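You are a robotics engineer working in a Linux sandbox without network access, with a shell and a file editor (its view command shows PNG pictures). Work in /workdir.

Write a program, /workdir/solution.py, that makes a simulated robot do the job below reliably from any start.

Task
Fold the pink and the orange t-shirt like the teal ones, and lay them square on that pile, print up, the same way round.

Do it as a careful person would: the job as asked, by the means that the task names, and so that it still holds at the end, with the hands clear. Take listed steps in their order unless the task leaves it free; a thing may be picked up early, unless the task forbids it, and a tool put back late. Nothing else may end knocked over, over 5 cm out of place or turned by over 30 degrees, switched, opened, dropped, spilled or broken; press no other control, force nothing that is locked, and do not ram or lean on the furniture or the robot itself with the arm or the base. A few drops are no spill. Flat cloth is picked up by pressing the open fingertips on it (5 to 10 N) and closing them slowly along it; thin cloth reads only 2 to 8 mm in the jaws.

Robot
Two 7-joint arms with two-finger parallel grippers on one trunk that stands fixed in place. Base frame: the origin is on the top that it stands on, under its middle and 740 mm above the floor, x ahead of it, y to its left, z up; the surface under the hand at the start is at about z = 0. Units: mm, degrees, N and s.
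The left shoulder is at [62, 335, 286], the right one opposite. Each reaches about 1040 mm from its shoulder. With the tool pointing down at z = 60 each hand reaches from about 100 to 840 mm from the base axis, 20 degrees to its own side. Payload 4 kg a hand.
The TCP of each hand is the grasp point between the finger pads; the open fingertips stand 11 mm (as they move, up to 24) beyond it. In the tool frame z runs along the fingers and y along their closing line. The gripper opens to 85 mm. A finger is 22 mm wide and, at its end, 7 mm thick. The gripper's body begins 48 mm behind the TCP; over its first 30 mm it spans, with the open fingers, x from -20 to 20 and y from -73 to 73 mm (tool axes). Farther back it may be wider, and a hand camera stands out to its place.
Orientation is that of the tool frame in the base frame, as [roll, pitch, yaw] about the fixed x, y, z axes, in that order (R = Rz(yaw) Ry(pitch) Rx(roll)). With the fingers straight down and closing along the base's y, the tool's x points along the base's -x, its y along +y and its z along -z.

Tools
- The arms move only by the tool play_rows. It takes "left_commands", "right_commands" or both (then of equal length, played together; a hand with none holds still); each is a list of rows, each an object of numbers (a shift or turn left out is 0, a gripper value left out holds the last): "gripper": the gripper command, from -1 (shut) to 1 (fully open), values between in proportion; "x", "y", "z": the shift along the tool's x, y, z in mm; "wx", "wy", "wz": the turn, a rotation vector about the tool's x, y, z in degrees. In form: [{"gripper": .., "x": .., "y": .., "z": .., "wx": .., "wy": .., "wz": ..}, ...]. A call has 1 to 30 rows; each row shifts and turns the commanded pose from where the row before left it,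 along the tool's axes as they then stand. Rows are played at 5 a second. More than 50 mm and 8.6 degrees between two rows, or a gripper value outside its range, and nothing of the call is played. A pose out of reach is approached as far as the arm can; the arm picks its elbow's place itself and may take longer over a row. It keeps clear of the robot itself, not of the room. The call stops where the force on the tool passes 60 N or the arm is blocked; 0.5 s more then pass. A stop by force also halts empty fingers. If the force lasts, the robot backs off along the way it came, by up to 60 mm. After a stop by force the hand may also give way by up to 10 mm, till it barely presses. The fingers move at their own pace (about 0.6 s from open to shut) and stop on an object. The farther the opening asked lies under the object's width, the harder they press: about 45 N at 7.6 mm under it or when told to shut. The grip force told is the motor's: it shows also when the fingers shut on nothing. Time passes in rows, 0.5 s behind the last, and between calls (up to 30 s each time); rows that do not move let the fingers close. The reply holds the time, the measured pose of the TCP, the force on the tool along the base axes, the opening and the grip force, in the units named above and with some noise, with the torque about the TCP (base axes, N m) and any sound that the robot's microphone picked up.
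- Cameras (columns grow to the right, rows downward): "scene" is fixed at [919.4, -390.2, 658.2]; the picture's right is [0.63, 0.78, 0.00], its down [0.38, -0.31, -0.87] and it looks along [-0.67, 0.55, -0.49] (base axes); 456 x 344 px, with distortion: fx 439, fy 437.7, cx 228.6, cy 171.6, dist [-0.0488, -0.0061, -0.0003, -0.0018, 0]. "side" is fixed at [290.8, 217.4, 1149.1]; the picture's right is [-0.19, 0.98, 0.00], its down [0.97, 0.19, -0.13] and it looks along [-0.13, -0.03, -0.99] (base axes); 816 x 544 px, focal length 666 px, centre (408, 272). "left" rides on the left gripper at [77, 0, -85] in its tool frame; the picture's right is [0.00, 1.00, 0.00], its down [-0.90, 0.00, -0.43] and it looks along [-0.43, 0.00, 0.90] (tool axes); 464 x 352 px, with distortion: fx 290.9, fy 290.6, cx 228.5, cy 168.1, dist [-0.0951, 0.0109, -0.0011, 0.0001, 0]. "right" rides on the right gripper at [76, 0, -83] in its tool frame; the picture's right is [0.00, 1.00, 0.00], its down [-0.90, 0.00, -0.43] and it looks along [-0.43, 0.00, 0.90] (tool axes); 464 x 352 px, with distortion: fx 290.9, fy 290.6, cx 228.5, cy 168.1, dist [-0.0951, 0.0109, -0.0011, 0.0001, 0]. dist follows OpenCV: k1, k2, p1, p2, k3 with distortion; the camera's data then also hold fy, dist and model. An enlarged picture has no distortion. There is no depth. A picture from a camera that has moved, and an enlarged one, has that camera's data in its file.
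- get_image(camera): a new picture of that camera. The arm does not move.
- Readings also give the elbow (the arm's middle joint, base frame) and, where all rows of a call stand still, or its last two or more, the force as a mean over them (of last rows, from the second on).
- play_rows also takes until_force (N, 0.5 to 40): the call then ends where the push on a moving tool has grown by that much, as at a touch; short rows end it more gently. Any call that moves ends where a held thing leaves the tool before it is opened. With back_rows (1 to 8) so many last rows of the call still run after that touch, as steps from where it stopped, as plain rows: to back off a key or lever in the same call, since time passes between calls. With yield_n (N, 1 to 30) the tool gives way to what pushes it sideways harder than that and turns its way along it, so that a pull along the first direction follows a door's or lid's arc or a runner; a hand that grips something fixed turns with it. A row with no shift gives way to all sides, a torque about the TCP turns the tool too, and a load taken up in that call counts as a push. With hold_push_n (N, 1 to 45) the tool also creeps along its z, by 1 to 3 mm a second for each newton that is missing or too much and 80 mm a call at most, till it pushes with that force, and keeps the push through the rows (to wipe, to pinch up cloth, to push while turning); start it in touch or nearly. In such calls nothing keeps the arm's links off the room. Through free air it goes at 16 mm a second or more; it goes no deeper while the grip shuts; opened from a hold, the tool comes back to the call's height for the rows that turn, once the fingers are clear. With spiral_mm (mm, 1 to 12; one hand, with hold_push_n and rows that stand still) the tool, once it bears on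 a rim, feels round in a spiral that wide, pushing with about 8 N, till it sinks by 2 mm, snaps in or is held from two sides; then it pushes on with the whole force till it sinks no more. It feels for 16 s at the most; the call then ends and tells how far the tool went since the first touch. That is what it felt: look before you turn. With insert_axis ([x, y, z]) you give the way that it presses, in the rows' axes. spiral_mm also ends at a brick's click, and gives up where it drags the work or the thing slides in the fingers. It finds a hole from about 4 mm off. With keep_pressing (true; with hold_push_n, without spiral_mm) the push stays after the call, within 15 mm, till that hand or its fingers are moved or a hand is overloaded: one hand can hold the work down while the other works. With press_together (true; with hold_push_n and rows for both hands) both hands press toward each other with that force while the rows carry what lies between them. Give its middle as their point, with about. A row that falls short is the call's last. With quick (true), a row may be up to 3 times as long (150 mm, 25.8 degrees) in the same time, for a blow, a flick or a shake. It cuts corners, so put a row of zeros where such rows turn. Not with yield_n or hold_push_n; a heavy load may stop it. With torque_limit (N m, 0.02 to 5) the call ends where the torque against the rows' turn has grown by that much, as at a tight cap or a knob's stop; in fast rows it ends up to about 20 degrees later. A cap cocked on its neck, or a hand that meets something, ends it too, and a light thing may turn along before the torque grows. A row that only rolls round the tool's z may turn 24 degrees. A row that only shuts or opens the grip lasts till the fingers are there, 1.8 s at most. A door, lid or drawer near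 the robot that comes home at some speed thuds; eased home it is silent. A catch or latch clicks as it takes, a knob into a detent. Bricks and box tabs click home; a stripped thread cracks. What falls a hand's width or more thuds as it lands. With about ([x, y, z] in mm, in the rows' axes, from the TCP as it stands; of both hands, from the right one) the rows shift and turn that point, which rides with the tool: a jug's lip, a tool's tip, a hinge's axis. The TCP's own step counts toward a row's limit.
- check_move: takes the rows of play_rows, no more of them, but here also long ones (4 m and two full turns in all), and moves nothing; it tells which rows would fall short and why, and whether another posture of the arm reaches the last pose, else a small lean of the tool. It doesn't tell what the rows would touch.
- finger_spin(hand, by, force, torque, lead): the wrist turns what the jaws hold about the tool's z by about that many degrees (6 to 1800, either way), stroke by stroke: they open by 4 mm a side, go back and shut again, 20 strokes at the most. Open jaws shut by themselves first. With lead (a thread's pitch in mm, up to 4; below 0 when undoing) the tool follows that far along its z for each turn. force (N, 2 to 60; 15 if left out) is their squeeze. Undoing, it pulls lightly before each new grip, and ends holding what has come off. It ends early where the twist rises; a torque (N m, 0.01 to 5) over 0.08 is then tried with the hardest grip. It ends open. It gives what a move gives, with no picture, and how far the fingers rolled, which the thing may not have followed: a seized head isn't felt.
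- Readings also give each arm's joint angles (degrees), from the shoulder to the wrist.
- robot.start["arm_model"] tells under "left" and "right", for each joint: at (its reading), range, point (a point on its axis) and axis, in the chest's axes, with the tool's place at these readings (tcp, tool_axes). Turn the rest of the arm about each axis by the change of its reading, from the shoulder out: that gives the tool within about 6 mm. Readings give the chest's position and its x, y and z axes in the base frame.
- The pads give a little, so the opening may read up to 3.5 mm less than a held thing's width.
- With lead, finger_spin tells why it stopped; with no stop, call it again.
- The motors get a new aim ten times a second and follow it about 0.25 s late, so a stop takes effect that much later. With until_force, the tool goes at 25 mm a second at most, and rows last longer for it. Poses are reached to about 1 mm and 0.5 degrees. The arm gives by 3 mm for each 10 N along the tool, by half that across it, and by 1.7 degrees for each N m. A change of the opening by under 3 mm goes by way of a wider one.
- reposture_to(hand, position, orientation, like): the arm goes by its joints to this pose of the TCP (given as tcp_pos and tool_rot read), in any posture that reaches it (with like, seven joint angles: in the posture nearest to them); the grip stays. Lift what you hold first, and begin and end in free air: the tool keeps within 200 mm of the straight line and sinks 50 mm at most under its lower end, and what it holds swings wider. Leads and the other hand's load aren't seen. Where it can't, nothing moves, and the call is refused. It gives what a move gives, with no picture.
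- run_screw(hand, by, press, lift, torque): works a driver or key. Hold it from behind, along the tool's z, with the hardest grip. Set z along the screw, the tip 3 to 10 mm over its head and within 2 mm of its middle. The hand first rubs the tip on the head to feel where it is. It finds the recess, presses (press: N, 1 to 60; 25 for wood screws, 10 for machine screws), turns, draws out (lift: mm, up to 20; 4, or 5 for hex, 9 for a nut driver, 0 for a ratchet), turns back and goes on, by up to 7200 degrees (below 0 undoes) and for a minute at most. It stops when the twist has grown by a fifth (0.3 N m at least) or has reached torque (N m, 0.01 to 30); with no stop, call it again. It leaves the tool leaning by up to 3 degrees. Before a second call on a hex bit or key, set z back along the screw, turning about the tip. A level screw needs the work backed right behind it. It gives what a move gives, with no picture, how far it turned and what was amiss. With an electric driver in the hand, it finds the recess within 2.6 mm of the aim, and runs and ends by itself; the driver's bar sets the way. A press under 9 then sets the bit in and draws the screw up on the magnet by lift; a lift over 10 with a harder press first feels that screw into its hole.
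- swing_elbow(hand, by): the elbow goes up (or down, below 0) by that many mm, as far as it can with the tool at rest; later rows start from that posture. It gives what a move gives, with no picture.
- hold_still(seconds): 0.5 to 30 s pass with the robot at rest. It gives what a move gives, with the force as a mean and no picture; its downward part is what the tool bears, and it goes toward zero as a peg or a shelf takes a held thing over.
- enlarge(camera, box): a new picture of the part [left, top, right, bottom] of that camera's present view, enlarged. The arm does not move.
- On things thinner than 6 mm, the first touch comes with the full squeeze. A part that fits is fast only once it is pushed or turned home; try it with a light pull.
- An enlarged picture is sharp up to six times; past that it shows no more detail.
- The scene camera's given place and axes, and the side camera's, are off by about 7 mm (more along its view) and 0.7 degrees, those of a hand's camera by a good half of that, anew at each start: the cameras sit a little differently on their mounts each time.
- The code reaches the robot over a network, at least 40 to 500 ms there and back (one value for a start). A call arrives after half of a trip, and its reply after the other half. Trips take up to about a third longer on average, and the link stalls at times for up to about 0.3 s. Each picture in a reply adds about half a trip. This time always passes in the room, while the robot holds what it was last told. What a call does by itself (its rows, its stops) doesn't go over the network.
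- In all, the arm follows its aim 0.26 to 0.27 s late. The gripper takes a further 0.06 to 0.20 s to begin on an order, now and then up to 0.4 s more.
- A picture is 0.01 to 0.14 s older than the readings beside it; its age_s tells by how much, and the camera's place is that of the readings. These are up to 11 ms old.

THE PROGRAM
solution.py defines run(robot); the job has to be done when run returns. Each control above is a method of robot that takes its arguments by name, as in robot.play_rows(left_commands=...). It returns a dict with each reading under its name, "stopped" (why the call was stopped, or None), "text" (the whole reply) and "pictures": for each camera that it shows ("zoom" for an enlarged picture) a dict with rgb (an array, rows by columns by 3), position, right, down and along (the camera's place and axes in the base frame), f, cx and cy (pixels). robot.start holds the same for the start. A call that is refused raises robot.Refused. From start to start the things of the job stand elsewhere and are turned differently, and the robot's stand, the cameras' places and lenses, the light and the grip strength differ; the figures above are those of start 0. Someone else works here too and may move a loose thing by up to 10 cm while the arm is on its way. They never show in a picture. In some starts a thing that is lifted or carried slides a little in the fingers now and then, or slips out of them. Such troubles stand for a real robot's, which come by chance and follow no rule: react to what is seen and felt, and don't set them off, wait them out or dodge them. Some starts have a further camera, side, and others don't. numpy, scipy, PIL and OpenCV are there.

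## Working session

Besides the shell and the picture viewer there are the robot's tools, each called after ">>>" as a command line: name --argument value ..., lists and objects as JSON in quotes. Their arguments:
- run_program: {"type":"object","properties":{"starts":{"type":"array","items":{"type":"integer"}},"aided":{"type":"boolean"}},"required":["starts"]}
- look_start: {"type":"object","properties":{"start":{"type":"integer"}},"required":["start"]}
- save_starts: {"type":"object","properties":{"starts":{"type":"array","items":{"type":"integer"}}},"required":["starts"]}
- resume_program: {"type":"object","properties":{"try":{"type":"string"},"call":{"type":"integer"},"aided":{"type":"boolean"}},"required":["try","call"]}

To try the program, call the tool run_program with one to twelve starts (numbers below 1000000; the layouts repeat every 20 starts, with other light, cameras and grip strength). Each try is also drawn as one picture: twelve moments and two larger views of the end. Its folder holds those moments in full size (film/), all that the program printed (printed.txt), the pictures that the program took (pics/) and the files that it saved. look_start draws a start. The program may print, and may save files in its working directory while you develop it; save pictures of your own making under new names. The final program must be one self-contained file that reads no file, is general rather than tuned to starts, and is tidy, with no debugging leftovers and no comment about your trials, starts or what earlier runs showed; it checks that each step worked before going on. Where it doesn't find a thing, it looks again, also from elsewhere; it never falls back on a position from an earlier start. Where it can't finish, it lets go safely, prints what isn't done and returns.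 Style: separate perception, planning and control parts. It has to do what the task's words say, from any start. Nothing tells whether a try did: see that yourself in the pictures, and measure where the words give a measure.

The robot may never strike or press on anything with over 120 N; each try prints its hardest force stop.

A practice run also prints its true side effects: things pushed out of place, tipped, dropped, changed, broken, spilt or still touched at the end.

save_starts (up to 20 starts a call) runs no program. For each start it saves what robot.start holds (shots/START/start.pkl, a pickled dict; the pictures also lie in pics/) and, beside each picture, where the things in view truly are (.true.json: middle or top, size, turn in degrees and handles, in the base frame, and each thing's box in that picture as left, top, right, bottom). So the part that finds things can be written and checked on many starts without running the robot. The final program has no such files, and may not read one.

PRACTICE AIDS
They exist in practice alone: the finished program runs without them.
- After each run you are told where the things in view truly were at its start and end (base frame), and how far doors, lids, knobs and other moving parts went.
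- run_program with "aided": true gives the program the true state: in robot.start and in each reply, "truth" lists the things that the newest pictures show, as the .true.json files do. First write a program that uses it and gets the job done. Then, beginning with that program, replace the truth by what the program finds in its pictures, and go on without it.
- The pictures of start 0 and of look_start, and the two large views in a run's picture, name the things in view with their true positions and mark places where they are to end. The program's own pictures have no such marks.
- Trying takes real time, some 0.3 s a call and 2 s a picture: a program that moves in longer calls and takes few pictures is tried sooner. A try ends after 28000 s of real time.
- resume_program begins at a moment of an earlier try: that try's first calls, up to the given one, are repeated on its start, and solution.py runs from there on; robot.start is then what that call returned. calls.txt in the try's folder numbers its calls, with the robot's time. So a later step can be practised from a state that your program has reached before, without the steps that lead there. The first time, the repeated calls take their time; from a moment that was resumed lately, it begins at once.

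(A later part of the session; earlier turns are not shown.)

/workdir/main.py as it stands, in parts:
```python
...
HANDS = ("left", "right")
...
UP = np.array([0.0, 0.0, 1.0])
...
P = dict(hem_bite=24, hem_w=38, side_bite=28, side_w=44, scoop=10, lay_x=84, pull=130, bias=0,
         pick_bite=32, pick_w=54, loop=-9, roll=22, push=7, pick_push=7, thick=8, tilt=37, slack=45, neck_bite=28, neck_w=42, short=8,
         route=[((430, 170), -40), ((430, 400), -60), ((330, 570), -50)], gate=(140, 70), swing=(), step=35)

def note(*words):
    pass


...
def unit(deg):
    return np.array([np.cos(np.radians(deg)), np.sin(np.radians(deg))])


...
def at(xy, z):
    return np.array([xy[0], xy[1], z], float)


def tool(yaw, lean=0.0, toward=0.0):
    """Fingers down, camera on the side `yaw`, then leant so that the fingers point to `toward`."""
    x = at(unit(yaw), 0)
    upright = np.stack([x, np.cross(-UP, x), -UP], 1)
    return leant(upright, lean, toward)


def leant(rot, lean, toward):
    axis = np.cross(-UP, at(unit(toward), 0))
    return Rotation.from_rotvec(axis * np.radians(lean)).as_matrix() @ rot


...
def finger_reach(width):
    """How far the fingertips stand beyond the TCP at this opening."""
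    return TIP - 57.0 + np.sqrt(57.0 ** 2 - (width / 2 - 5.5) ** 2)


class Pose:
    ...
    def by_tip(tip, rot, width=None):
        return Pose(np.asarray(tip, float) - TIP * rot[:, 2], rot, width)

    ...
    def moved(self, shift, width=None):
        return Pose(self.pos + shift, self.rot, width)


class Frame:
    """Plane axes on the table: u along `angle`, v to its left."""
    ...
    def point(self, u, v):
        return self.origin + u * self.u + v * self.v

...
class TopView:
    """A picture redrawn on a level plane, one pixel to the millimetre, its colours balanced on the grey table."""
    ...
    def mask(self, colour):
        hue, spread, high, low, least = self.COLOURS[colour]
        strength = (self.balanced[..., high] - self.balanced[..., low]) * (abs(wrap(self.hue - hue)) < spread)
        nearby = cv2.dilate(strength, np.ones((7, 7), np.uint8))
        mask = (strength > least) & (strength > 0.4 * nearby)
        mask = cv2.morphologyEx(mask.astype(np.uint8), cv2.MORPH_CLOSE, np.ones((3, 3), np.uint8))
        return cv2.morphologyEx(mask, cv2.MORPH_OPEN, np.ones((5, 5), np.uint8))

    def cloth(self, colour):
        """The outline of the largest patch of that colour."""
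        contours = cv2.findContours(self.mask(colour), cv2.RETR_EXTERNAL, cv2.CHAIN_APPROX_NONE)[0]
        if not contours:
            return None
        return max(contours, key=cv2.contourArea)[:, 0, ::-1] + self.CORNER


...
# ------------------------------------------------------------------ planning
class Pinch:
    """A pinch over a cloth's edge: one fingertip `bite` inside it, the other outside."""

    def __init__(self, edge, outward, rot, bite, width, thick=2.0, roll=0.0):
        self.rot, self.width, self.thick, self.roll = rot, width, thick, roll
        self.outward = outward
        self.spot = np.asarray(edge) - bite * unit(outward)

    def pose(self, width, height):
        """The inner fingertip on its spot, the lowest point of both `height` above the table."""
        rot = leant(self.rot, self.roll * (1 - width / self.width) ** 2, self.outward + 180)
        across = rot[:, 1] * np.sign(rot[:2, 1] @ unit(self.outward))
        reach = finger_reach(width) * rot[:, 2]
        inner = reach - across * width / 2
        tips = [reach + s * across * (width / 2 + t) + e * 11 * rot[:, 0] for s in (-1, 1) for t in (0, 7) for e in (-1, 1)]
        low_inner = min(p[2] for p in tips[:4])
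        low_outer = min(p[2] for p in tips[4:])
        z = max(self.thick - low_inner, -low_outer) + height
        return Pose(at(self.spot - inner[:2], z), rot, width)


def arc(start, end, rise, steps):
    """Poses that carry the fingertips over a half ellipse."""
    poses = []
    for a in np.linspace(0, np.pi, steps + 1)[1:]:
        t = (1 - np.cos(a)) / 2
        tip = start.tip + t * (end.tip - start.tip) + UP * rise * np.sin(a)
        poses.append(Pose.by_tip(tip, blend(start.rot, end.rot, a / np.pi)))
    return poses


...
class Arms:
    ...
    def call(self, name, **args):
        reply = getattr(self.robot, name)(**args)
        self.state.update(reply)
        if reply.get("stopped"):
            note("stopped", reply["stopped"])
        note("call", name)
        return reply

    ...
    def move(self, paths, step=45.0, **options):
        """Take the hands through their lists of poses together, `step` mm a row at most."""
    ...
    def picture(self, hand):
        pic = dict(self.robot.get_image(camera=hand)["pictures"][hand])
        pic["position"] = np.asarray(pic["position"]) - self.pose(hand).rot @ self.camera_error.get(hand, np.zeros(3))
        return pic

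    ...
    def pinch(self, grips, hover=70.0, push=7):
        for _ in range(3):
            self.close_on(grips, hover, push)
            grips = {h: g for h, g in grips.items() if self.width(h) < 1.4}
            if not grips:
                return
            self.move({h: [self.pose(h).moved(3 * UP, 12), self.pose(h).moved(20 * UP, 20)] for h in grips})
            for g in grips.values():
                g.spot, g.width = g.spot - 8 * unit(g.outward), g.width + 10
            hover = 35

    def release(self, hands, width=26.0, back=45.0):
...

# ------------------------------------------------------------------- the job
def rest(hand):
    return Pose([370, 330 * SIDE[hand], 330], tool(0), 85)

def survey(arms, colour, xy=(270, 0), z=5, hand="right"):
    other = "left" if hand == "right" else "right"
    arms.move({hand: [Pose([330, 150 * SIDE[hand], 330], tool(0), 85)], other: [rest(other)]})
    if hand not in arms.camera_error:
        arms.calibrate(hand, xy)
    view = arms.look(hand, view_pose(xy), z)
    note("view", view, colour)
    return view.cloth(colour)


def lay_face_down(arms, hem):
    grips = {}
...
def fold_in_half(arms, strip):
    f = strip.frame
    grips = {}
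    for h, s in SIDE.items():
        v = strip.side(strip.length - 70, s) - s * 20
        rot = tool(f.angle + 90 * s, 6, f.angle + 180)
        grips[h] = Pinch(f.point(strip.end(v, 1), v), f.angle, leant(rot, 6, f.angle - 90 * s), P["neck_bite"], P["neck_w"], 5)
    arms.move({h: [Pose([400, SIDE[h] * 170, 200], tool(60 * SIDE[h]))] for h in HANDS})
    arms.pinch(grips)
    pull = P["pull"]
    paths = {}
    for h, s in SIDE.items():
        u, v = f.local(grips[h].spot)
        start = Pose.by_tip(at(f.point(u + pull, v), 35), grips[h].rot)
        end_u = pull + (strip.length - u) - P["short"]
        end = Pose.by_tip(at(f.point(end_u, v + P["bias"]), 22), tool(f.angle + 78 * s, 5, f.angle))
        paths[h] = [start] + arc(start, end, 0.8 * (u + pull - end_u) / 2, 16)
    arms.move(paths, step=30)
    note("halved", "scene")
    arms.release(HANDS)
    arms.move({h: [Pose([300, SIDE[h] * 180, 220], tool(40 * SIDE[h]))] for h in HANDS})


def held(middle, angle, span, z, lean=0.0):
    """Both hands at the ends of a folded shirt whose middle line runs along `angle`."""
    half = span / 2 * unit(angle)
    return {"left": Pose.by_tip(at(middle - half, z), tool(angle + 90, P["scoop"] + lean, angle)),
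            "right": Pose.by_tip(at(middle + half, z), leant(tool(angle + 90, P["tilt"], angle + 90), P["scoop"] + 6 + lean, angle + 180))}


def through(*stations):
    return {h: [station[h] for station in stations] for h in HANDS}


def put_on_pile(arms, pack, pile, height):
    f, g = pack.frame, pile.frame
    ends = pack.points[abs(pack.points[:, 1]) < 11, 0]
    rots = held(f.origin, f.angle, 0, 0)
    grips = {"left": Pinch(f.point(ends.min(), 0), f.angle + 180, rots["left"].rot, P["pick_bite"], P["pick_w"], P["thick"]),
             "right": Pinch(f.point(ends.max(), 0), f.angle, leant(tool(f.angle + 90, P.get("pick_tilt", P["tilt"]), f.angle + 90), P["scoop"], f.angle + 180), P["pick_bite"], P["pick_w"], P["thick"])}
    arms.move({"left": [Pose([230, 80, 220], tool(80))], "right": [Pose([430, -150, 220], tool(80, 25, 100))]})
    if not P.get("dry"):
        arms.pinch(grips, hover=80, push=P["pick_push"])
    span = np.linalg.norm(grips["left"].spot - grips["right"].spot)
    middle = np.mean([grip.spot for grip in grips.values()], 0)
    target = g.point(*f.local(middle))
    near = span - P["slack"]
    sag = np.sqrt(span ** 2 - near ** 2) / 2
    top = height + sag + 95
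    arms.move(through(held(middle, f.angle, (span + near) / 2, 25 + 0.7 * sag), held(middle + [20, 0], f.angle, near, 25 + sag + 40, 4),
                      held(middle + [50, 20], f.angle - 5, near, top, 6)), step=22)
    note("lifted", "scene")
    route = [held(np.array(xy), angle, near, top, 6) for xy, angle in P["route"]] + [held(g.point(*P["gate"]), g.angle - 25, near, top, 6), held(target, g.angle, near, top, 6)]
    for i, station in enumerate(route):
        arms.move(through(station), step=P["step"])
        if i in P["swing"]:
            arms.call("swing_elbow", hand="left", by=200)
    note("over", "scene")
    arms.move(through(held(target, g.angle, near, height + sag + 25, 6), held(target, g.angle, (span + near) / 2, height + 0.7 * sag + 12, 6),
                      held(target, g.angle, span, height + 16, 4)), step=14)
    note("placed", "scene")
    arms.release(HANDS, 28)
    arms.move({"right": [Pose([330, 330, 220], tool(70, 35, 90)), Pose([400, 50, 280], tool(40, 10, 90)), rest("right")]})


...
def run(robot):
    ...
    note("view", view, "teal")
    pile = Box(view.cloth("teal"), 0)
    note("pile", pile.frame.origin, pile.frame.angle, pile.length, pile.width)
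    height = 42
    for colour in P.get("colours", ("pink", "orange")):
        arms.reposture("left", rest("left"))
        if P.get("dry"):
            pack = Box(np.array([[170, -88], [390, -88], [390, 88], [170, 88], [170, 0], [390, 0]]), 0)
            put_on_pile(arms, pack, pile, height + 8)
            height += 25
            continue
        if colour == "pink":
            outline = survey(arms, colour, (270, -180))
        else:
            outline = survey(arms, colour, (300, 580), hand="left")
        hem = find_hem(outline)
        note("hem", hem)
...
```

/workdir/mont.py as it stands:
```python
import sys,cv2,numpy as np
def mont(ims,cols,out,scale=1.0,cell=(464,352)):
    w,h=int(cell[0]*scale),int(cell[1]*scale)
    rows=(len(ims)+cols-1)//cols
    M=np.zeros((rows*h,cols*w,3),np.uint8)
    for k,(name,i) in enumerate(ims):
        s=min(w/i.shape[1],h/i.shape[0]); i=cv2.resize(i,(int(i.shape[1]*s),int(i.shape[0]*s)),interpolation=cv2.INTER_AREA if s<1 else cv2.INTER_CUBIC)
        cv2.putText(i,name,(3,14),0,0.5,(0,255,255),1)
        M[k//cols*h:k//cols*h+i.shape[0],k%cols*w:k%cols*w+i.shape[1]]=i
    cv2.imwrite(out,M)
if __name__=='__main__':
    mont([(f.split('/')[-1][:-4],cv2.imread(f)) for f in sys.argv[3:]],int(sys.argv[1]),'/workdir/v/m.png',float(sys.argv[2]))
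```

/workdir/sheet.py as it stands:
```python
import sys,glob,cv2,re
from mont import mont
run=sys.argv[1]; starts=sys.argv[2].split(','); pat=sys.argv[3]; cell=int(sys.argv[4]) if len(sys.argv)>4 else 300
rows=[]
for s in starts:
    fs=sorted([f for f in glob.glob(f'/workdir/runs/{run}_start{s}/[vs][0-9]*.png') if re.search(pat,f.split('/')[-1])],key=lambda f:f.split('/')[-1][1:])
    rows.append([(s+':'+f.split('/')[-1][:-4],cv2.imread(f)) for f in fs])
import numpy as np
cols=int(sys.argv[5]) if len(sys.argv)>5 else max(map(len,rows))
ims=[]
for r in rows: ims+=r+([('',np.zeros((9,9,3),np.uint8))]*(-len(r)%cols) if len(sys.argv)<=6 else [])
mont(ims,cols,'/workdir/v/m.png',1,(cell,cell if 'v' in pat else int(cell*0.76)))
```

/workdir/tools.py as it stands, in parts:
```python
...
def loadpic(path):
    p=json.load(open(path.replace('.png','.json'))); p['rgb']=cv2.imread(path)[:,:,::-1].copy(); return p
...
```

```bash
cd /workdir && python3 - <<'EOF'
s=open('main.py').read()
s=s.replace('gate=(140, 70)','gate=(150, 35)')
s=s.replace('''    half = span / 2 * unit(angle)
''','''    half = span / 2 * unit(angle)
    round_base = np.clip(0.35 * (560 - middle[1]), 0, 25) * (middle[1] > 400 and middle[0] < 200)
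''').replace('P["scoop"] + 6 + lean, angle + 180))}','P["scoop"] + 6 + lean + round_base, angle + 180))}')
s=s.replace('''    for i, station in enumerate(route):
        arms.move(through(station), step=P["step"])
        if i in P["swing"]:
            arms.call("swing_elbow", hand="left", by=200)
''','''    arms.move(through(*route), step=P["step"])
''')
open('main.py','w').write(s)
EOF
cat > var.py <<'EOF'
p=['pink']
VAR={
1:dict(colours=p),
8:dict(colours=p,slack=10),
2:dict(colours=p,slack=80),
3:dict(colours=p,loop=-13),
5:dict(colours=p,pick_bite=42,pick_w=66,slack=25),
7:dict(colours=p,pick_tilt=15,short=14),
12:dict(colours=p,loop=-13,slack=25,neck_bite=34,neck_w=50),
9:dict(colours=p,loop=-5,slack=60,pick_bite=38,pick_w=60),
}
EOF
cat main.py devtail.py var.py > solution.py
```

```text
(no output)
```

>>> run_program --starts '[1,8,2,3,5,7,12,9]'

```text
start 1: the program ran to its end; ended at 181 s after 81 calls; force stops 0; side effects: none; picture: runs/015_start1/film.png
truly, at the start (base frame, mm): pink t-shirt middle [267.0, -198.0, 9.0]; orange t-shirt middle [259.0, 602.0, 9.0]
truly, at the end (base frame, mm): pink t-shirt middle [23.0, 542.0, 57.0]; orange t-shirt middle [259.0, 602.0, 9.0]; folded teal t-shirt middle [9.0, 545.0, 31.0], turned 91.0 degrees; folded teal t-shirt middle [9.0, 553.0, 10.0], turned 89.0 degrees
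VAR 1 {'colours': ['pink']}

start 8: the program ran to its end; ended at 198 s after 82 calls; force stops 0; side effects: none; picture: runs/015_start8/film.png
truly, at the start (base frame, mm): pink t-shirt middle [267.0, -206.0, 9.0]; orange t-shirt middle [260.0, 602.0, 9.0]
truly, at the end (base frame, mm): pink t-shirt middle [86.0, 543.0, 52.0]; orange t-shirt middle [255.0, 602.0, 9.0]; folded teal t-shirt middle [9.0, 545.0, 31.0], turned 91.0 degrees; folded teal t-shirt middle [10.0, 553.0, 10.0], turned 89.0 degrees
VAR 8 {'colours': ['pink'], 'slack': 10}

start 2: the program ran to its end; ended at 203 s after 81 calls; force stops 0; side effects: none; picture: runs/015_start2/film.png
truly, at the start (base frame, mm): pink t-shirt middle [249.0, -172.0, 9.0]; orange t-shirt middle [259.0, 602.0, 9.0]
truly, at the end (base frame, mm): pink t-shirt middle [16.0, 541.0, 56.0]; orange t-shirt middle [259.0, 602.0, 9.0]; folded teal t-shirt middle [9.0, 545.0, 31.0], turned 91.0 degrees; folded teal t-shirt middle [9.0, 553.0, 10.0], turned 89.0 degrees
VAR 2 {'colours': ['pink'], 'slack': 80}

start 3: the program ran to its end; ended at 207 s after 86 calls; force stops 0; side effects: none; picture: runs/015_start3/film.png
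truly, at the start (base frame, mm): pink t-shirt middle [263.0, -210.0, 9.0]; orange t-shirt middle [260.0, 602.0, 9.0]
truly, at the end (base frame, mm): pink t-shirt middle [32.0, 536.0, 62.0]; orange t-shirt middle [259.0, 602.0, 9.0]; folded teal t-shirt middle [9.0, 545.0, 31.0], turned 91.0 degrees; folded teal t-shirt middle [10.0, 553.0, 10.0], turned 89.0 degrees
VAR 3 {'colours': ['pink'], 'loop': -13}

start 5: the program ran to its end; ended at 183 s after 82 calls; force stops 0; side effects: none; picture: runs/015_start5/film.png
truly, at the start (base frame, mm): pink t-shirt middle [251.0, -142.0, 9.0]; orange t-shirt middle [259.0, 602.0, 9.0]
truly, at the end (base frame, mm): pink t-shirt middle [24.0, 539.0, 59.0]; orange t-shirt middle [259.0, 602.0, 9.0]; folded teal t-shirt middle [9.0, 545.0, 31.0], turned 91.0 degrees; folded teal t-shirt middle [9.0, 553.0, 10.0], turned 89.0 degrees
VAR 5 {'colours': ['pink'], 'pick_bite': 42, 'pick_w': 66, 'slack': 25}

start 7: the program ran to its end; ended at 186 s after 81 calls; force stops 0; side effects: none; picture: runs/015_start7/film.png
truly, at the start (base frame, mm): pink t-shirt middle [295.0, -213.0, 9.0]; orange t-shirt middle [259.0, 602.0, 9.0]
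truly, at the end (base frame, mm): pink t-shirt middle [76.0, 555.0, 56.0]; orange t-shirt middle [255.0, 602.0, 9.0]; folded teal t-shirt middle [9.0, 545.0, 31.0], turned 91.0 degrees; folded teal t-shirt middle [9.0, 553.0, 10.0], turned 89.0 degrees
VAR 7 {'colours': ['pink'], 'pick_tilt': 15, 'short': 14}

start 12: the program ran to its end; ended at 185 s after 82 calls; force stops 0; side effects: none; picture: runs/015_start12/film.png
truly, at the start (base frame, mm): pink t-shirt middle [247.0, -192.0, 9.0]; orange t-shirt middle [259.0, 552.0, 9.0]
truly, at the end (base frame, mm): pink t-shirt middle [77.0, 491.0, 54.0]; orange t-shirt middle [255.0, 552.0, 9.0]; folded teal t-shirt middle [9.0, 495.0, 31.0], turned 91.0 degrees; folded teal t-shirt middle [9.0, 503.0, 10.0], turned 89.0 degrees
VAR 12 {'colours': ['pink'], 'loop': -13, 'slack': 25, 'neck_bite': 34, 'neck_w': 50}

start 9: the program ran to its end; ended at 202 s after 81 calls; force stops 0; side effects: none; picture: runs/015_start9/film.png
truly, at the start (base frame, mm): pink t-shirt middle [258.0, -166.0, 9.0]; orange t-shirt middle [259.0, 602.0, 9.0]
truly, at the end (base frame, mm): pink t-shirt middle [22.0, 540.0, 59.0]; orange t-shirt middle [259.0, 602.0, 9.0]; folded teal t-shirt middle [9.0, 545.0, 31.0], turned 91.0 degrees; folded teal t-shirt middle [9.0, 553.0, 10.0], turned 89.0 degrees
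VAR 9 {'colours': ['pink'], 'loop': -5, 'slack': 60, 'pick_bite': 38, 'pick_w': 60}
```

```bash
cd /workdir; cat > summ.sh <<'EOF'
r=$1; shift
for s in "$@"; do echo "== $s"; grep -E "camera|pinched|flat|strip|pack|result|MISS|stopped|lifted|placed|pile|WARN" runs/${r}_start$s/log.txt | sed -E 's/F\[[^]]*\]//g; s/^[0-9]+s\/[0-9]+ //; s/\|[lr] z[0-9]+ +//g; s/  +/ /g' | cut -c1-130 | tr '\n' ';' ; echo; done
EOF
bash summ.sh 015 1 8 2 3 5 7 12 9; python3 sheet.py 015 1,8,2,3,5,7,12,9 '^v(04|07|09|13)' 230 8 x
```

```text
== 1
 camera left [-4.5 3.5]; pile [ 17.7 547.2] 1.8 218.9 181.9; camera right [-1.5 0.5];pinched w3.0 w2.4; flat [52.5 -1.1] -0.2 441.7 162.6 -162.4;pinched w3.2 w2.3;pinched w2.4 w3.6; strip [53.3 6.8] -1.4 438.1 [(80, -79), (84, -85), (84, -85), (85, -84)];pinched w2.0 w5.5; pack [284.5 1.2] -2.5 225.2 176.1;pinched w3.6 w3.8;lifted w3.6 w3.8;placed w3.3 w3.8; result [ 21.5 547.8] -4.0 213.2 164.5;
== 8
 camera left [ 1.5 -0.5]; pile [ 19.1 546.7] 1.8 215.6 179.0; camera right [ 4.5 -3.5];pinched w2.5 w2.9; flat [68.2 4.7] -2.9 435.2 155.7 -155.8;pinched w4.9 w2.9;pinched w4.3 w4.6; strip [70.5 8. ] -4.5 424.9 [(79, -83), (86, -83), (85, -84), (83, -85)];pinched w2.1 w5.8; pack [291. -4.9] -4.3 224.6 175.0;pinched w2.7 w4.3;lifted w2.3 w4.2;placed w2.3 w4.2; result [ 83.6 554.7] -15.0 322.6 181.6;
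== 2
 camera left [3.5 2.5]; pile [ 14.2 546.7] 1.8 219.8 183.0; camera right [-4.5 5.5];pinched w3.2 w4.0; flat [57.5 4.1] -1.2 434.7 160.5 -160.6;pinched w3.0 w1.9;pinched w3.1 w3.1; strip [53.8 6.4] -1.6 432.8 [(77, -77), (82, -82), (85, -85), (86, -87)];pinched w6.3 w7.2; pack [284.3 -6.5] -3.3 208.0 189.1;pinched w6.9 w7.0;lifted w4.5 w6.8;placed w4.5 w6.8; result [ 10. 540.8] -3.7 209.2 188.8;
== 3
 camera left [-0.5 -1.5]; pile [ 19.2 546.7] 1.7 213.6 175.7; camera right [-1. 9.];pinched w1.5 w1.7; flat [68.8 1. ] 0.7 440.9 162.6 -162.5;pinched w2.0 w2.7;pinched w2.0 w4.8; strip [66.9 5.7] -0.5 440.8 [(77, -75), (77, -79), (77, -79), (78, -76)];pinched w0.0 w0.3;pinched w2.9 w8.4; pack [298.7 11.9] 4.5 197.6 173.1;pinched w7.6 w8.4;lifted w4.6 w7.8;placed w4.6 w5.3; result [ 22.4 545.9] -5.7 218.3 171.8;
== 5
 camera left [-4.5 -0.5]; pile [ 15.2 546.1] 1.8 217.9 181.3; camera right [ 2.5 -4.5];pinched w3.5 w3.1; flat [52.8 -2.8] 0.5 441.8 161.8 -161.2;pinched w5.0 w4.8;pinched w2.4 w4.9; strip [51.5 -6.1] 1.3 436.8 [(85, -85), (86, -85), (86, -86), (86, -87)];pinched w3.4 w5.2; pack [276.8 -0. ] 2.0 225.7 179.8;pinched w3.7 w8.4;lifted w3.7 w7.9;placed w3.4 w4.7; result [ 20.5 540. ] 0.0 213.0 176.0;
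== 7
 camera left [-3. -2.]; pile [ 18.1 546.9] 1.7 217.8 180.2; camera right [2. 7.];pinched w2.4 w3.3; flat [57.6 4. ] -1.0 434.8 154.2 -154.0;pinched w5.0 w4.3;pinched w2.5 w4.0; strip [59.3 2.4] -1.0 430.0 [(80, -80), (84, -85), (86, -84), (84, -86)];pinched w3.4 w3.5; pack [281.3 1.8] -2.7 224.4 199.2;pinched w2.0 w6.6;lifted w2.0 w6.6;placed w1.7 w6.3; result [ 66.8 552.8] -19.8 300.2 180.3;
== 12
 camera left [0.5 0.5]; pile [ 17. 498.9] 1.2 222.3 189.1; camera right [-0.5 2.5];pinched w1.9 w2.0; flat [59.9 -0.6] -1.0 445.3 163.7 -163.5;pinched w2.4 w4.2;pinched w2.7 w4.1; strip [57.5 -0.2] -0.8 439.4 [(82, -79), (84, -86), (84, -84), (86, -83)];pinched w4.1 w3.6; pack [281.8 -7.9] -2.0 226.8 174.9;pinched w2.7 w5.7;lifted w2.7 w5.7;placed w2.7 w5.6; result [ 78. 493.1] 20.9 303.1 202.2;
== 9
 camera left [1.5 4.5]; pile [ 14.9 545.8] 2.5 222.5 182.9; camera right [5. 4.];pinched w1.9 w2.8; flat [63.9 2.8] -2.7 439.5 160.3 -160.4;pinched w2.0 w3.6;pinched w2.4 w3.6; strip [65.6 1.4] -3.4 430.2 [(84, -86), (90, -89), (91, -92), (91, -92)];pinched w2.1 w5.2; pack [282.3 -14.2] -3.7 228.9 194.6;pinched w3.1 w7.6;lifted w3.1 w7.4;placed w3.1 w6.6; result [ 18.1 543.3] -3.1 205.7 183.9;
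```

View /workdir/v/m.png

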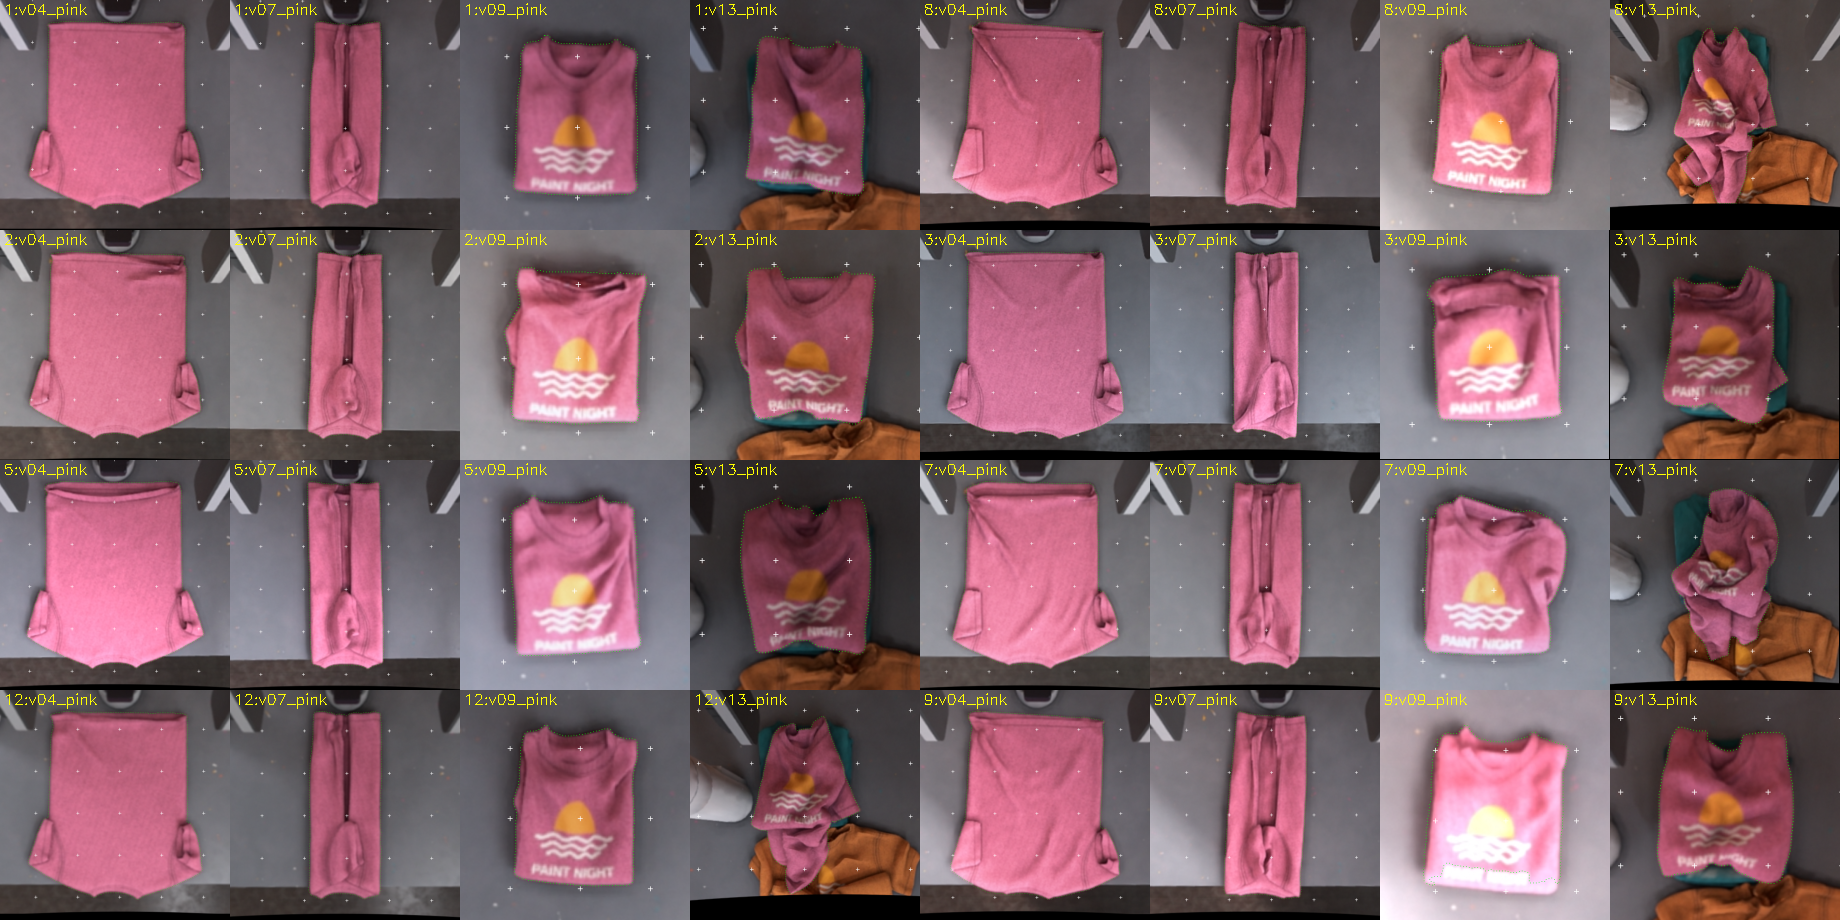

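```bash
cd /workdir && python3 - <<'EOF'
import cv2,glob
from mont import mont
ims=[]
for s in (1,5,9):
    for n,box in (('s08_halved',(60,130,300,330)),('s10_lifted',(80,70,320,270)),('s12_placed',(210,60,370,200))):
        i=cv2.imread(f'runs/015_start{s}/{n}.png'); ims.append((f'{s}{n}',i[box[1]:box[3],box[0]:box[2]].copy()))
    ims.append(('',cv2.imread(f'runs/015_start{s}/v13_pink.png')))
mont(ims,4,'v/m.png',1,(400,340))
EOF
```

```text
(no output)
```

View /workdir/v/m.png

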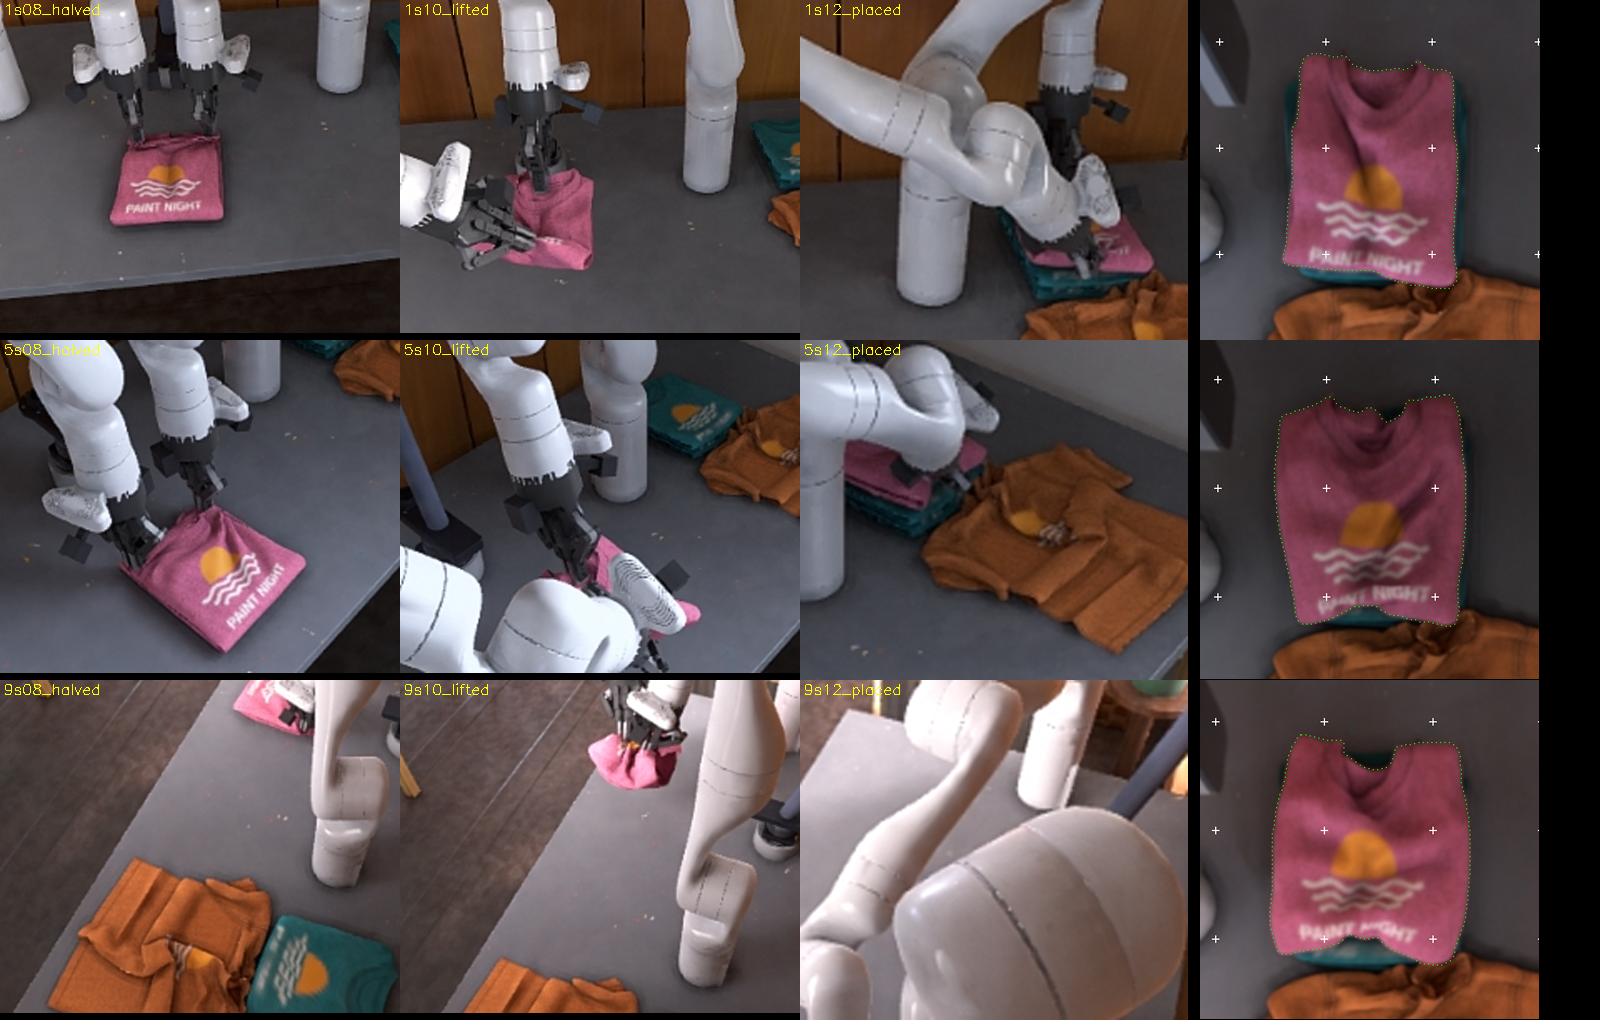

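```bash
cd /workdir && cp main.py main_v3.py && python3 - <<'EOF'
s=open('main.py').read()
s=s.replace("pick_bite=32, pick_w=54, loop=-9","comb=25, neck_lean=15, stretch=3, pick_bite=32, pick_w=52, loop=-7").replace("slack=45, neck_bite=28, neck_w=42, short=8","slack=50, neck_bite=28, neck_w=46, short=24")
s=s.replace('''    def cloth(self, colour):''','''    def share(self, colour, points):
        """The part of these points that shows the colour."""
        rows, cols = np.clip((np.asarray(points) - self.CORNER).astype(int), 0, np.array(self.SHAPE) - 1).T
        return self.mask(colour)[rows, cols].mean()

    def table_edge(self):
        """Where, ahead of the camera, the table gives way to the darker floor."""
        row, col = (self.eye[:2] - self.CORNER).astype(int)
        ahead = self.val[row:, col - 350:col + 350]
        fall = np.median((ahead[:-4] - ahead[4:]) * (ahead[4:] > 8), 1)
        return self.eye[0] + (fall.argmax() + 2) * self.eye[2] / (self.eye[2] - self.z)

    def cloth(self, colour):''')
a=s.index('class Pinch:'); b=s.index('def arc(')
s=s[:a]+'''class Pinch:
    """A pinch over a cloth's edge: one fingertip `bite` inside it, the other outside.

    Beyond `ledge`, the table's front edge, the outer finger dips to get under cloth that hangs over.
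    """

    def __init__(self, edge, outward, rot, bite, width, thick=2.0, ledge=np.inf):
        self.rot, self.width, self.thick, self.outward, self.ledge = rot, width, thick, outward, ledge
        self.out = unit(outward)
        self.spot = np.asarray(edge) - bite * self.out
        if self.spot[0] > ledge - 8:
            self.deepen(self.spot[0] - ledge + 8)

    def deepen(self, more):
        self.spot, self.width = self.spot - more * self.out, min(self.width + more, 80)

    def pose(self, width, height):
        """The inner fingertip on its spot, and `height` higher than where the fingers touch down."""
        dip = np.clip(0.7 * ((self.spot + width * self.out)[0] - self.ledge - 3), 0, width / 2)
        rot = leant(self.rot, np.degrees(np.arcsin(dip / max(width, 1))), self.outward + 180)
        across = rot[:, 1] * np.sign(rot[:2, 1] @ self.out)
        reach = finger_reach(width) * rot[:, 2]
        inner, outer = (min((reach + side * across * (width / 2 + thick) + edge * rot[:, 0])[2] for thick in (0, 7) for edge in (-11, 11))
                        for side in (-1, 1))
        z = self.thick - inner if dip else max(self.thick - inner, -outer)
        return Pose(at(self.spot - (reach - across * width / 2)[:2], z + height), rot, width)


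'''+s[b:]
s=s.replace('''                g.spot, g.width = g.spot - 8 * unit(g.outward), g.width + 10
''','''                g.deepen(9)
''')
s=s.replace('''

# ------------------------------------------------------------------- the job''','''
    def stroke_off(self, outward, length, upright=0.0):
        """Open, and draw the inner fingers outward over the pinched lips so that these lie down."""
        paths = {}
        for h, way in outward.items():
            pose, out = self.pose(h), at(unit(way), 0)
            end = Pose.by_tip(pose.tip + (14 + length) * out + 3 * UP, leant(pose.rot, upright * (h == "left"), way), 28)
            paths[h] = [pose.moved(3 * out, 14), pose.moved(9 * out, 28), pose.moved(14 * out, 28), end, end.moved(40 * UP, 28), end.moved(90 * UP - 10 * out, 28)]
        self.move(paths, step=14)
        note("released")


# ------------------------------------------------------------------- the job''')
s=s.replace('''    note("view", view, colour)
    return view.cloth(colour)
''','''    note("view", view, colour)
    arms.ledge = view.table_edge()
    note("ledge", arms.ledge)
    return view.cloth(colour)
''')
s=s.replace('P["neck_bite"], P["neck_w"], 5)','P["neck_bite"], P["neck_w"], 5, arms.ledge)')
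s=s.replace('tool(f.angle + 78 * s, 5, f.angle))','leant(tool(f.angle + 84 * s, P["neck_lean"], f.angle), 5, f.angle - 90 * s))')
s=s.replace('''    note("halved", "scene")
    arms.release(HANDS)
''','''    note("halved", "scene")
    if P["comb"]:
        arms.stroke_off({h: f.angle + 180 for h in HANDS}, P["comb"] - 10, 0)
    else:
        arms.release(HANDS)
''')
s=s.replace('def put_on_pile(arms, pack, pile, height):','''def holds_both_halves(arms, grip, colour):
    """Lift the collar end and look whether anything stays on the table under it."""
    down = arms.pose("left")
    arms.move({"left": [down.moved(at(-10 * grip.out, 35)), down.moved(at(-50 * grip.out, 70))]}, step=22)
    under = Frame(grip.spot, grip.outward)
    view = TopView(arms.picture("left"), 3)
    left_behind = view.share(colour, [under.point(u, v) for u in range(-18, 10, 3) for v in range(-15, 16, 5)])
    note("view", view, colour)
    note("behind", left_behind)
    if left_behind > 0.5:
        arms.move({"left": [down.moved(at(-10 * grip.out, 35)), down.moved(10 * UP)]}, step=22)
        arms.stroke_off({"left": grip.outward}, 15)
    return left_behind <= 0.5


def put_on_pile(arms, pack, pile, height, colour):''')
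s=s.replace('''        arms.pinch(grips, hover=80, push=P["pick_push"])
    span =''','''        arms.pinch(grips, hover=80, push=P["pick_push"])
        for _ in range(2):
            if holds_both_halves(arms, grips["left"], colour):
                break
            grips["left"].deepen(12)
            arms.pinch({"left": grips["left"]})
    span =''')
s=s.replace('''held(middle, f.angle, (span + near) / 2, 25 + 0.7 * sag), held(middle + [20, 0], f.angle, near, 25 + sag + 40, 4),''','''held(middle + 20 * f.u, f.angle, near, 25 + sag + 20, 4),''')
s=s.replace('''held(target, g.angle, span, height + 16, 4)), step=14)
    note("placed", "scene")
    arms.release(HANDS, 28)
''','''held(target, g.angle, span + P["stretch"], height + 14, 4)), step=14)
    note("placed", "scene")
    if P["comb"]:
        arms.stroke_off({"left": g.angle + 180, "right": g.angle}, P["comb"], 12)
    else:
        arms.release(HANDS, 28)
''')
s=s.replace("put_on_pile(arms, pack, pile, height + 8)","put_on_pile(arms, pack, pile, height + 8, colour)").replace("put_on_pile(arms, pack, pile, height)\n","put_on_pile(arms, pack, pile, height, colour)\n")
open('main.py','w').write(s)
EOF
cat > e.py <<'EOF'
from main import *
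from tools import loadpic
import glob
for f in sorted(glob.glob('runs/015_start*/pics/*right.png')):
    p=loadpic(f)
    if p['position'][2]>540 and p['right'][1]<-0.9: print(f.split('/')[1][4:],round(TopView(p,10).table_edge(),1),end='; ')
g=Pinch([490,60],0,tool(90,6,180),28,46,5,469)
print()
for w in np.linspace(g.width,0,9):
    p=g.pose(w,0); e=finger_reach(w); a=p.rot[:,1]*np.sign(p.rot[0,1]); print(round(w),(p.pos+e*p.rot[:,2]-a*w/2).round(1),(p.pos+e*p.rot[:,2]+a*w/2).round(1))
EOF
python3 e.py
```

```text
start1 467.8; start1 467.9; start1 467.9; start1 468.6; start12 471.5; start12 470.9; start12 471.2; start12 472.3; start2 462.8; start2 462.8; start2 462.1; start2 461.8; start3 474.1; start3 474.2; start3 474.3; start3 474.0; start5 470.3; start5 468.8; start5 470.3; start5 470.2; start7 468.5; start7 467.5; start7 467.8; start7 467.5; start8 474.8; start8 476.0; start8 476.4; start8 476.1; start9 477.3; start9 476.3; start9 476.8; start9 476.7; 
47 [461.  60.   5.] [499.   60.  -22.6]
41 [461.  60.   5.] [494.3  60.  -19.2]
35 [461.  60.   5.] [489.9  60.  -15.1]
29 [461.  60.   5.] [485.9  60.  -10.6]
24 [461.  60.   5.] [481.8  60.   -6. ]
18 [461.  60.   5.] [477.4  60.   -1.4]
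12 [461.  60.   5.] [472.6  60.    3.3]
6 [461.  60.   5.] [466.8  60.    4.4]
0 [461.  60.   5.] [461.  60.   5.]
```

```bash
cd /workdir && cat > var.py <<'EOF'
VAR={
1:dict(),
8:dict(),
2:dict(comb=0),
3:dict(short=30),
5:dict(stretch=10,pick_bite=28,pick_w=48),
7:dict(short=18,comb=35),
12:dict(neck_lean=5),
9:dict(slack=70,stretch=8),
}
EOF
cat main.py devtail.py var.py > solution.py
```

```text
(no output)
```

>>> run_program --starts '[1,8,2,3,5,7,12,9]'

```text
start 1: the program crashed; ended at 331 s after 171 calls; force stops 3, the hardest at 75 N; side effects: none; picture: runs/016_start1/film.png
truly, at the start (base frame, mm): pink t-shirt middle [267.0, -198.0, 9.0]; orange t-shirt middle [259.0, 602.0, 9.0]
truly, at the end (base frame, mm): pink t-shirt middle [253.0, 106.0, 12.0]; orange t-shirt middle [356.0, 288.0, 18.0]
VAR 1 {}
Traceback (most recent call last):
  File "solution.py", line 657, in run
    print('VAR',k,VAR.get(k)); (ENTRY if 'ENTRY' in globals() else _run)(robot)
                               ~~~~~~~~~~~~~~~~~~~~~~~~~~~~~~~~~~~~~~~~~^^^^^^^
  File "solution.py", line 610, in run
    strip = Shape(survey(arms, colour, z=10), 40, 330)
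  File "solution.py", line 202, in __init__
    middles = [(self.side(u, 1) + self.side(u, -1)) / 2 for u in us]
                ~~~~~~~~~^^^^^^
  File "solution.py", line 209, in side
    return sign * (sign * self.points[abs(self.points[:, 0] - u) <= band, 1]).max()
                  ~~~~~~~~~~~~~~~~~~~~~~~~~~~~~~~~~~~~~~~~~~~~~~~~~~~~~~~~~~~~~~~^^
ValueError: zero-size array to reduction operation maximum which has no identity

start 8: the program crashed; ended at 255 s after 115 calls; force stops 0; side effects: none; picture: runs/016_start8/film.png
truly, at the start (base frame, mm): pink t-shirt middle [267.0, -206.0, 9.0]; orange t-shirt middle [260.0, 602.0, 9.0]
truly, at the end (base frame, mm): pink t-shirt middle [403.0, 223.0, 21.0]; orange t-shirt middle [260.0, 602.0, 9.0]; folded teal t-shirt middle [9.0, 545.0, 31.0], turned 91.0 degrees; folded teal t-shirt middle [10.0, 553.0, 10.0], turned 89.0 degrees
VAR 8 {}
Traceback (most recent call last):
  File "solution.py", line 657, in run
    print('VAR',k,VAR.get(k)); (ENTRY if 'ENTRY' in globals() else _run)(robot)
                               ~~~~~~~~~~~~~~~~~~~~~~~~~~~~~~~~~~~~~~~~~^^^^^^^
  File "solution.py", line 619, in run
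    box = Box(view.cloth(colour), 0)
  File "solution.py", line 219, in __init__
    (_, _, angle) = cv2.minAreaRect(outline.astype(np.float32))
                                    ^^^^^^^^^^^^^^
AttributeError: 'NoneType' object has no attribute 'astype'

start 2: the program ran to its end; ended at 463 s after 196 calls; force stops 0; side effects: none; picture: runs/016_start2/film.png
truly, at the start (base frame, mm): pink t-shirt middle [249.0, -172.0, 9.0]; orange t-shirt middle [259.0, 602.0, 9.0]
truly, at the end (base frame, mm): pink t-shirt middle [383.0, 178.0, 4.0]; orange t-shirt middle [388.0, 265.0, 25.0]; folded teal t-shirt middle [9.0, 545.0, 31.0], turned 91.0 degrees; folded teal t-shirt middle [9.0, 553.0, 10.0], turned 89.0 degrees
VAR 2 {'comb': 0}

start 3: the program did not end by itself; ended at 13057 s after 12438 calls; force stops 0; side effects: none; picture: runs/016_start3/film.png
truly, at the start (base frame, mm): pink t-shirt middle [263.0, -210.0, 9.0]; orange t-shirt middle [260.0, 602.0, 9.0]
truly, at the end (base frame, mm): pink t-shirt middle [393.0, 228.0, 18.0]; orange t-shirt middle [260.0, 602.0, 9.0]; folded teal t-shirt middle [10.0, 553.0, 10.0], turned 89.0 degrees; folded teal t-shirt middle [9.0, 545.0, 31.0], turned 91.0 degrees
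VAR 3 {'short': 30}

start 5: the program ran to its end; ended at 403 s after 192 calls; force stops 0; side effects: none; picture: runs/016_start5/film.png
truly, at the start (base frame, mm): pink t-shirt middle [251.0, -142.0, 9.0]; orange t-shirt middle [259.0, 602.0, 9.0]
truly, at the end (base frame, mm): pink t-shirt middle [47.0, 546.0, 53.0]; orange t-shirt middle [27.0, 541.0, 81.0]; folded teal t-shirt middle [9.0, 545.0, 31.0], turned 91.0 degrees; folded teal t-shirt middle [9.0, 553.0, 10.0], turned 89.0 degrees
VAR 5 {'stretch': 10, 'pick_bite': 28, 'pick_w': 48}

start 7: the program did not end by itself; ended at 12153 s after 13402 calls; force stops 0; side effects: none; picture: runs/016_start7/film.png
truly, at the start (base frame, mm): pink t-shirt middle [295.0, -213.0, 9.0]; orange t-shirt middle [259.0, 602.0, 9.0]
truly, at the end (base frame, mm): pink t-shirt middle [298.0, 316.0, 18.0]; orange t-shirt middle [259.0, 602.0, 8.0]; folded teal t-shirt middle [9.0, 553.0, 10.0], turned 89.0 degrees; folded teal t-shirt middle [9.0, 545.0, 31.0], turned 91.0 degrees
VAR 7 {'short': 18, 'comb': 35}

start 12: the program ran to its end; ended at 406 s after 181 calls; force stops 0; side effects: none; picture: runs/016_start12/film.png
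truly, at the start (base frame, mm): pink t-shirt middle [247.0, -192.0, 9.0]; orange t-shirt middle [259.0, 552.0, 9.0]
truly, at the end (base frame, mm): pink t-shirt middle [32.0, 489.0, 55.0]; orange t-shirt middle [29.0, 498.0, 81.0]; folded teal t-shirt middle [9.0, 495.0, 31.0], turned 91.0 degrees; folded teal t-shirt middle [9.0, 503.0, 10.0], turned 89.0 degrees
VAR 12 {'neck_lean': 5}

start 9: the program ran to its end; ended at 458 s after 191 calls; force stops 0; side effects: none; picture: runs/016_start9/film.png
truly, at the start (base frame, mm): pink t-shirt middle [258.0, -166.0, 9.0]; orange t-shirt middle [259.0, 602.0, 9.0]
truly, at the end (base frame, mm): pink t-shirt middle [68.0, 541.0, 51.0]; orange t-shirt middle [36.0, 538.0, 82.0]; folded teal t-shirt middle [9.0, 545.0, 31.0], turned 91.0 degrees; folded teal t-shirt middle [9.0, 553.0, 10.0], turned 89.0 degrees
VAR 9 {'slack': 70, 'stretch': 8}
```

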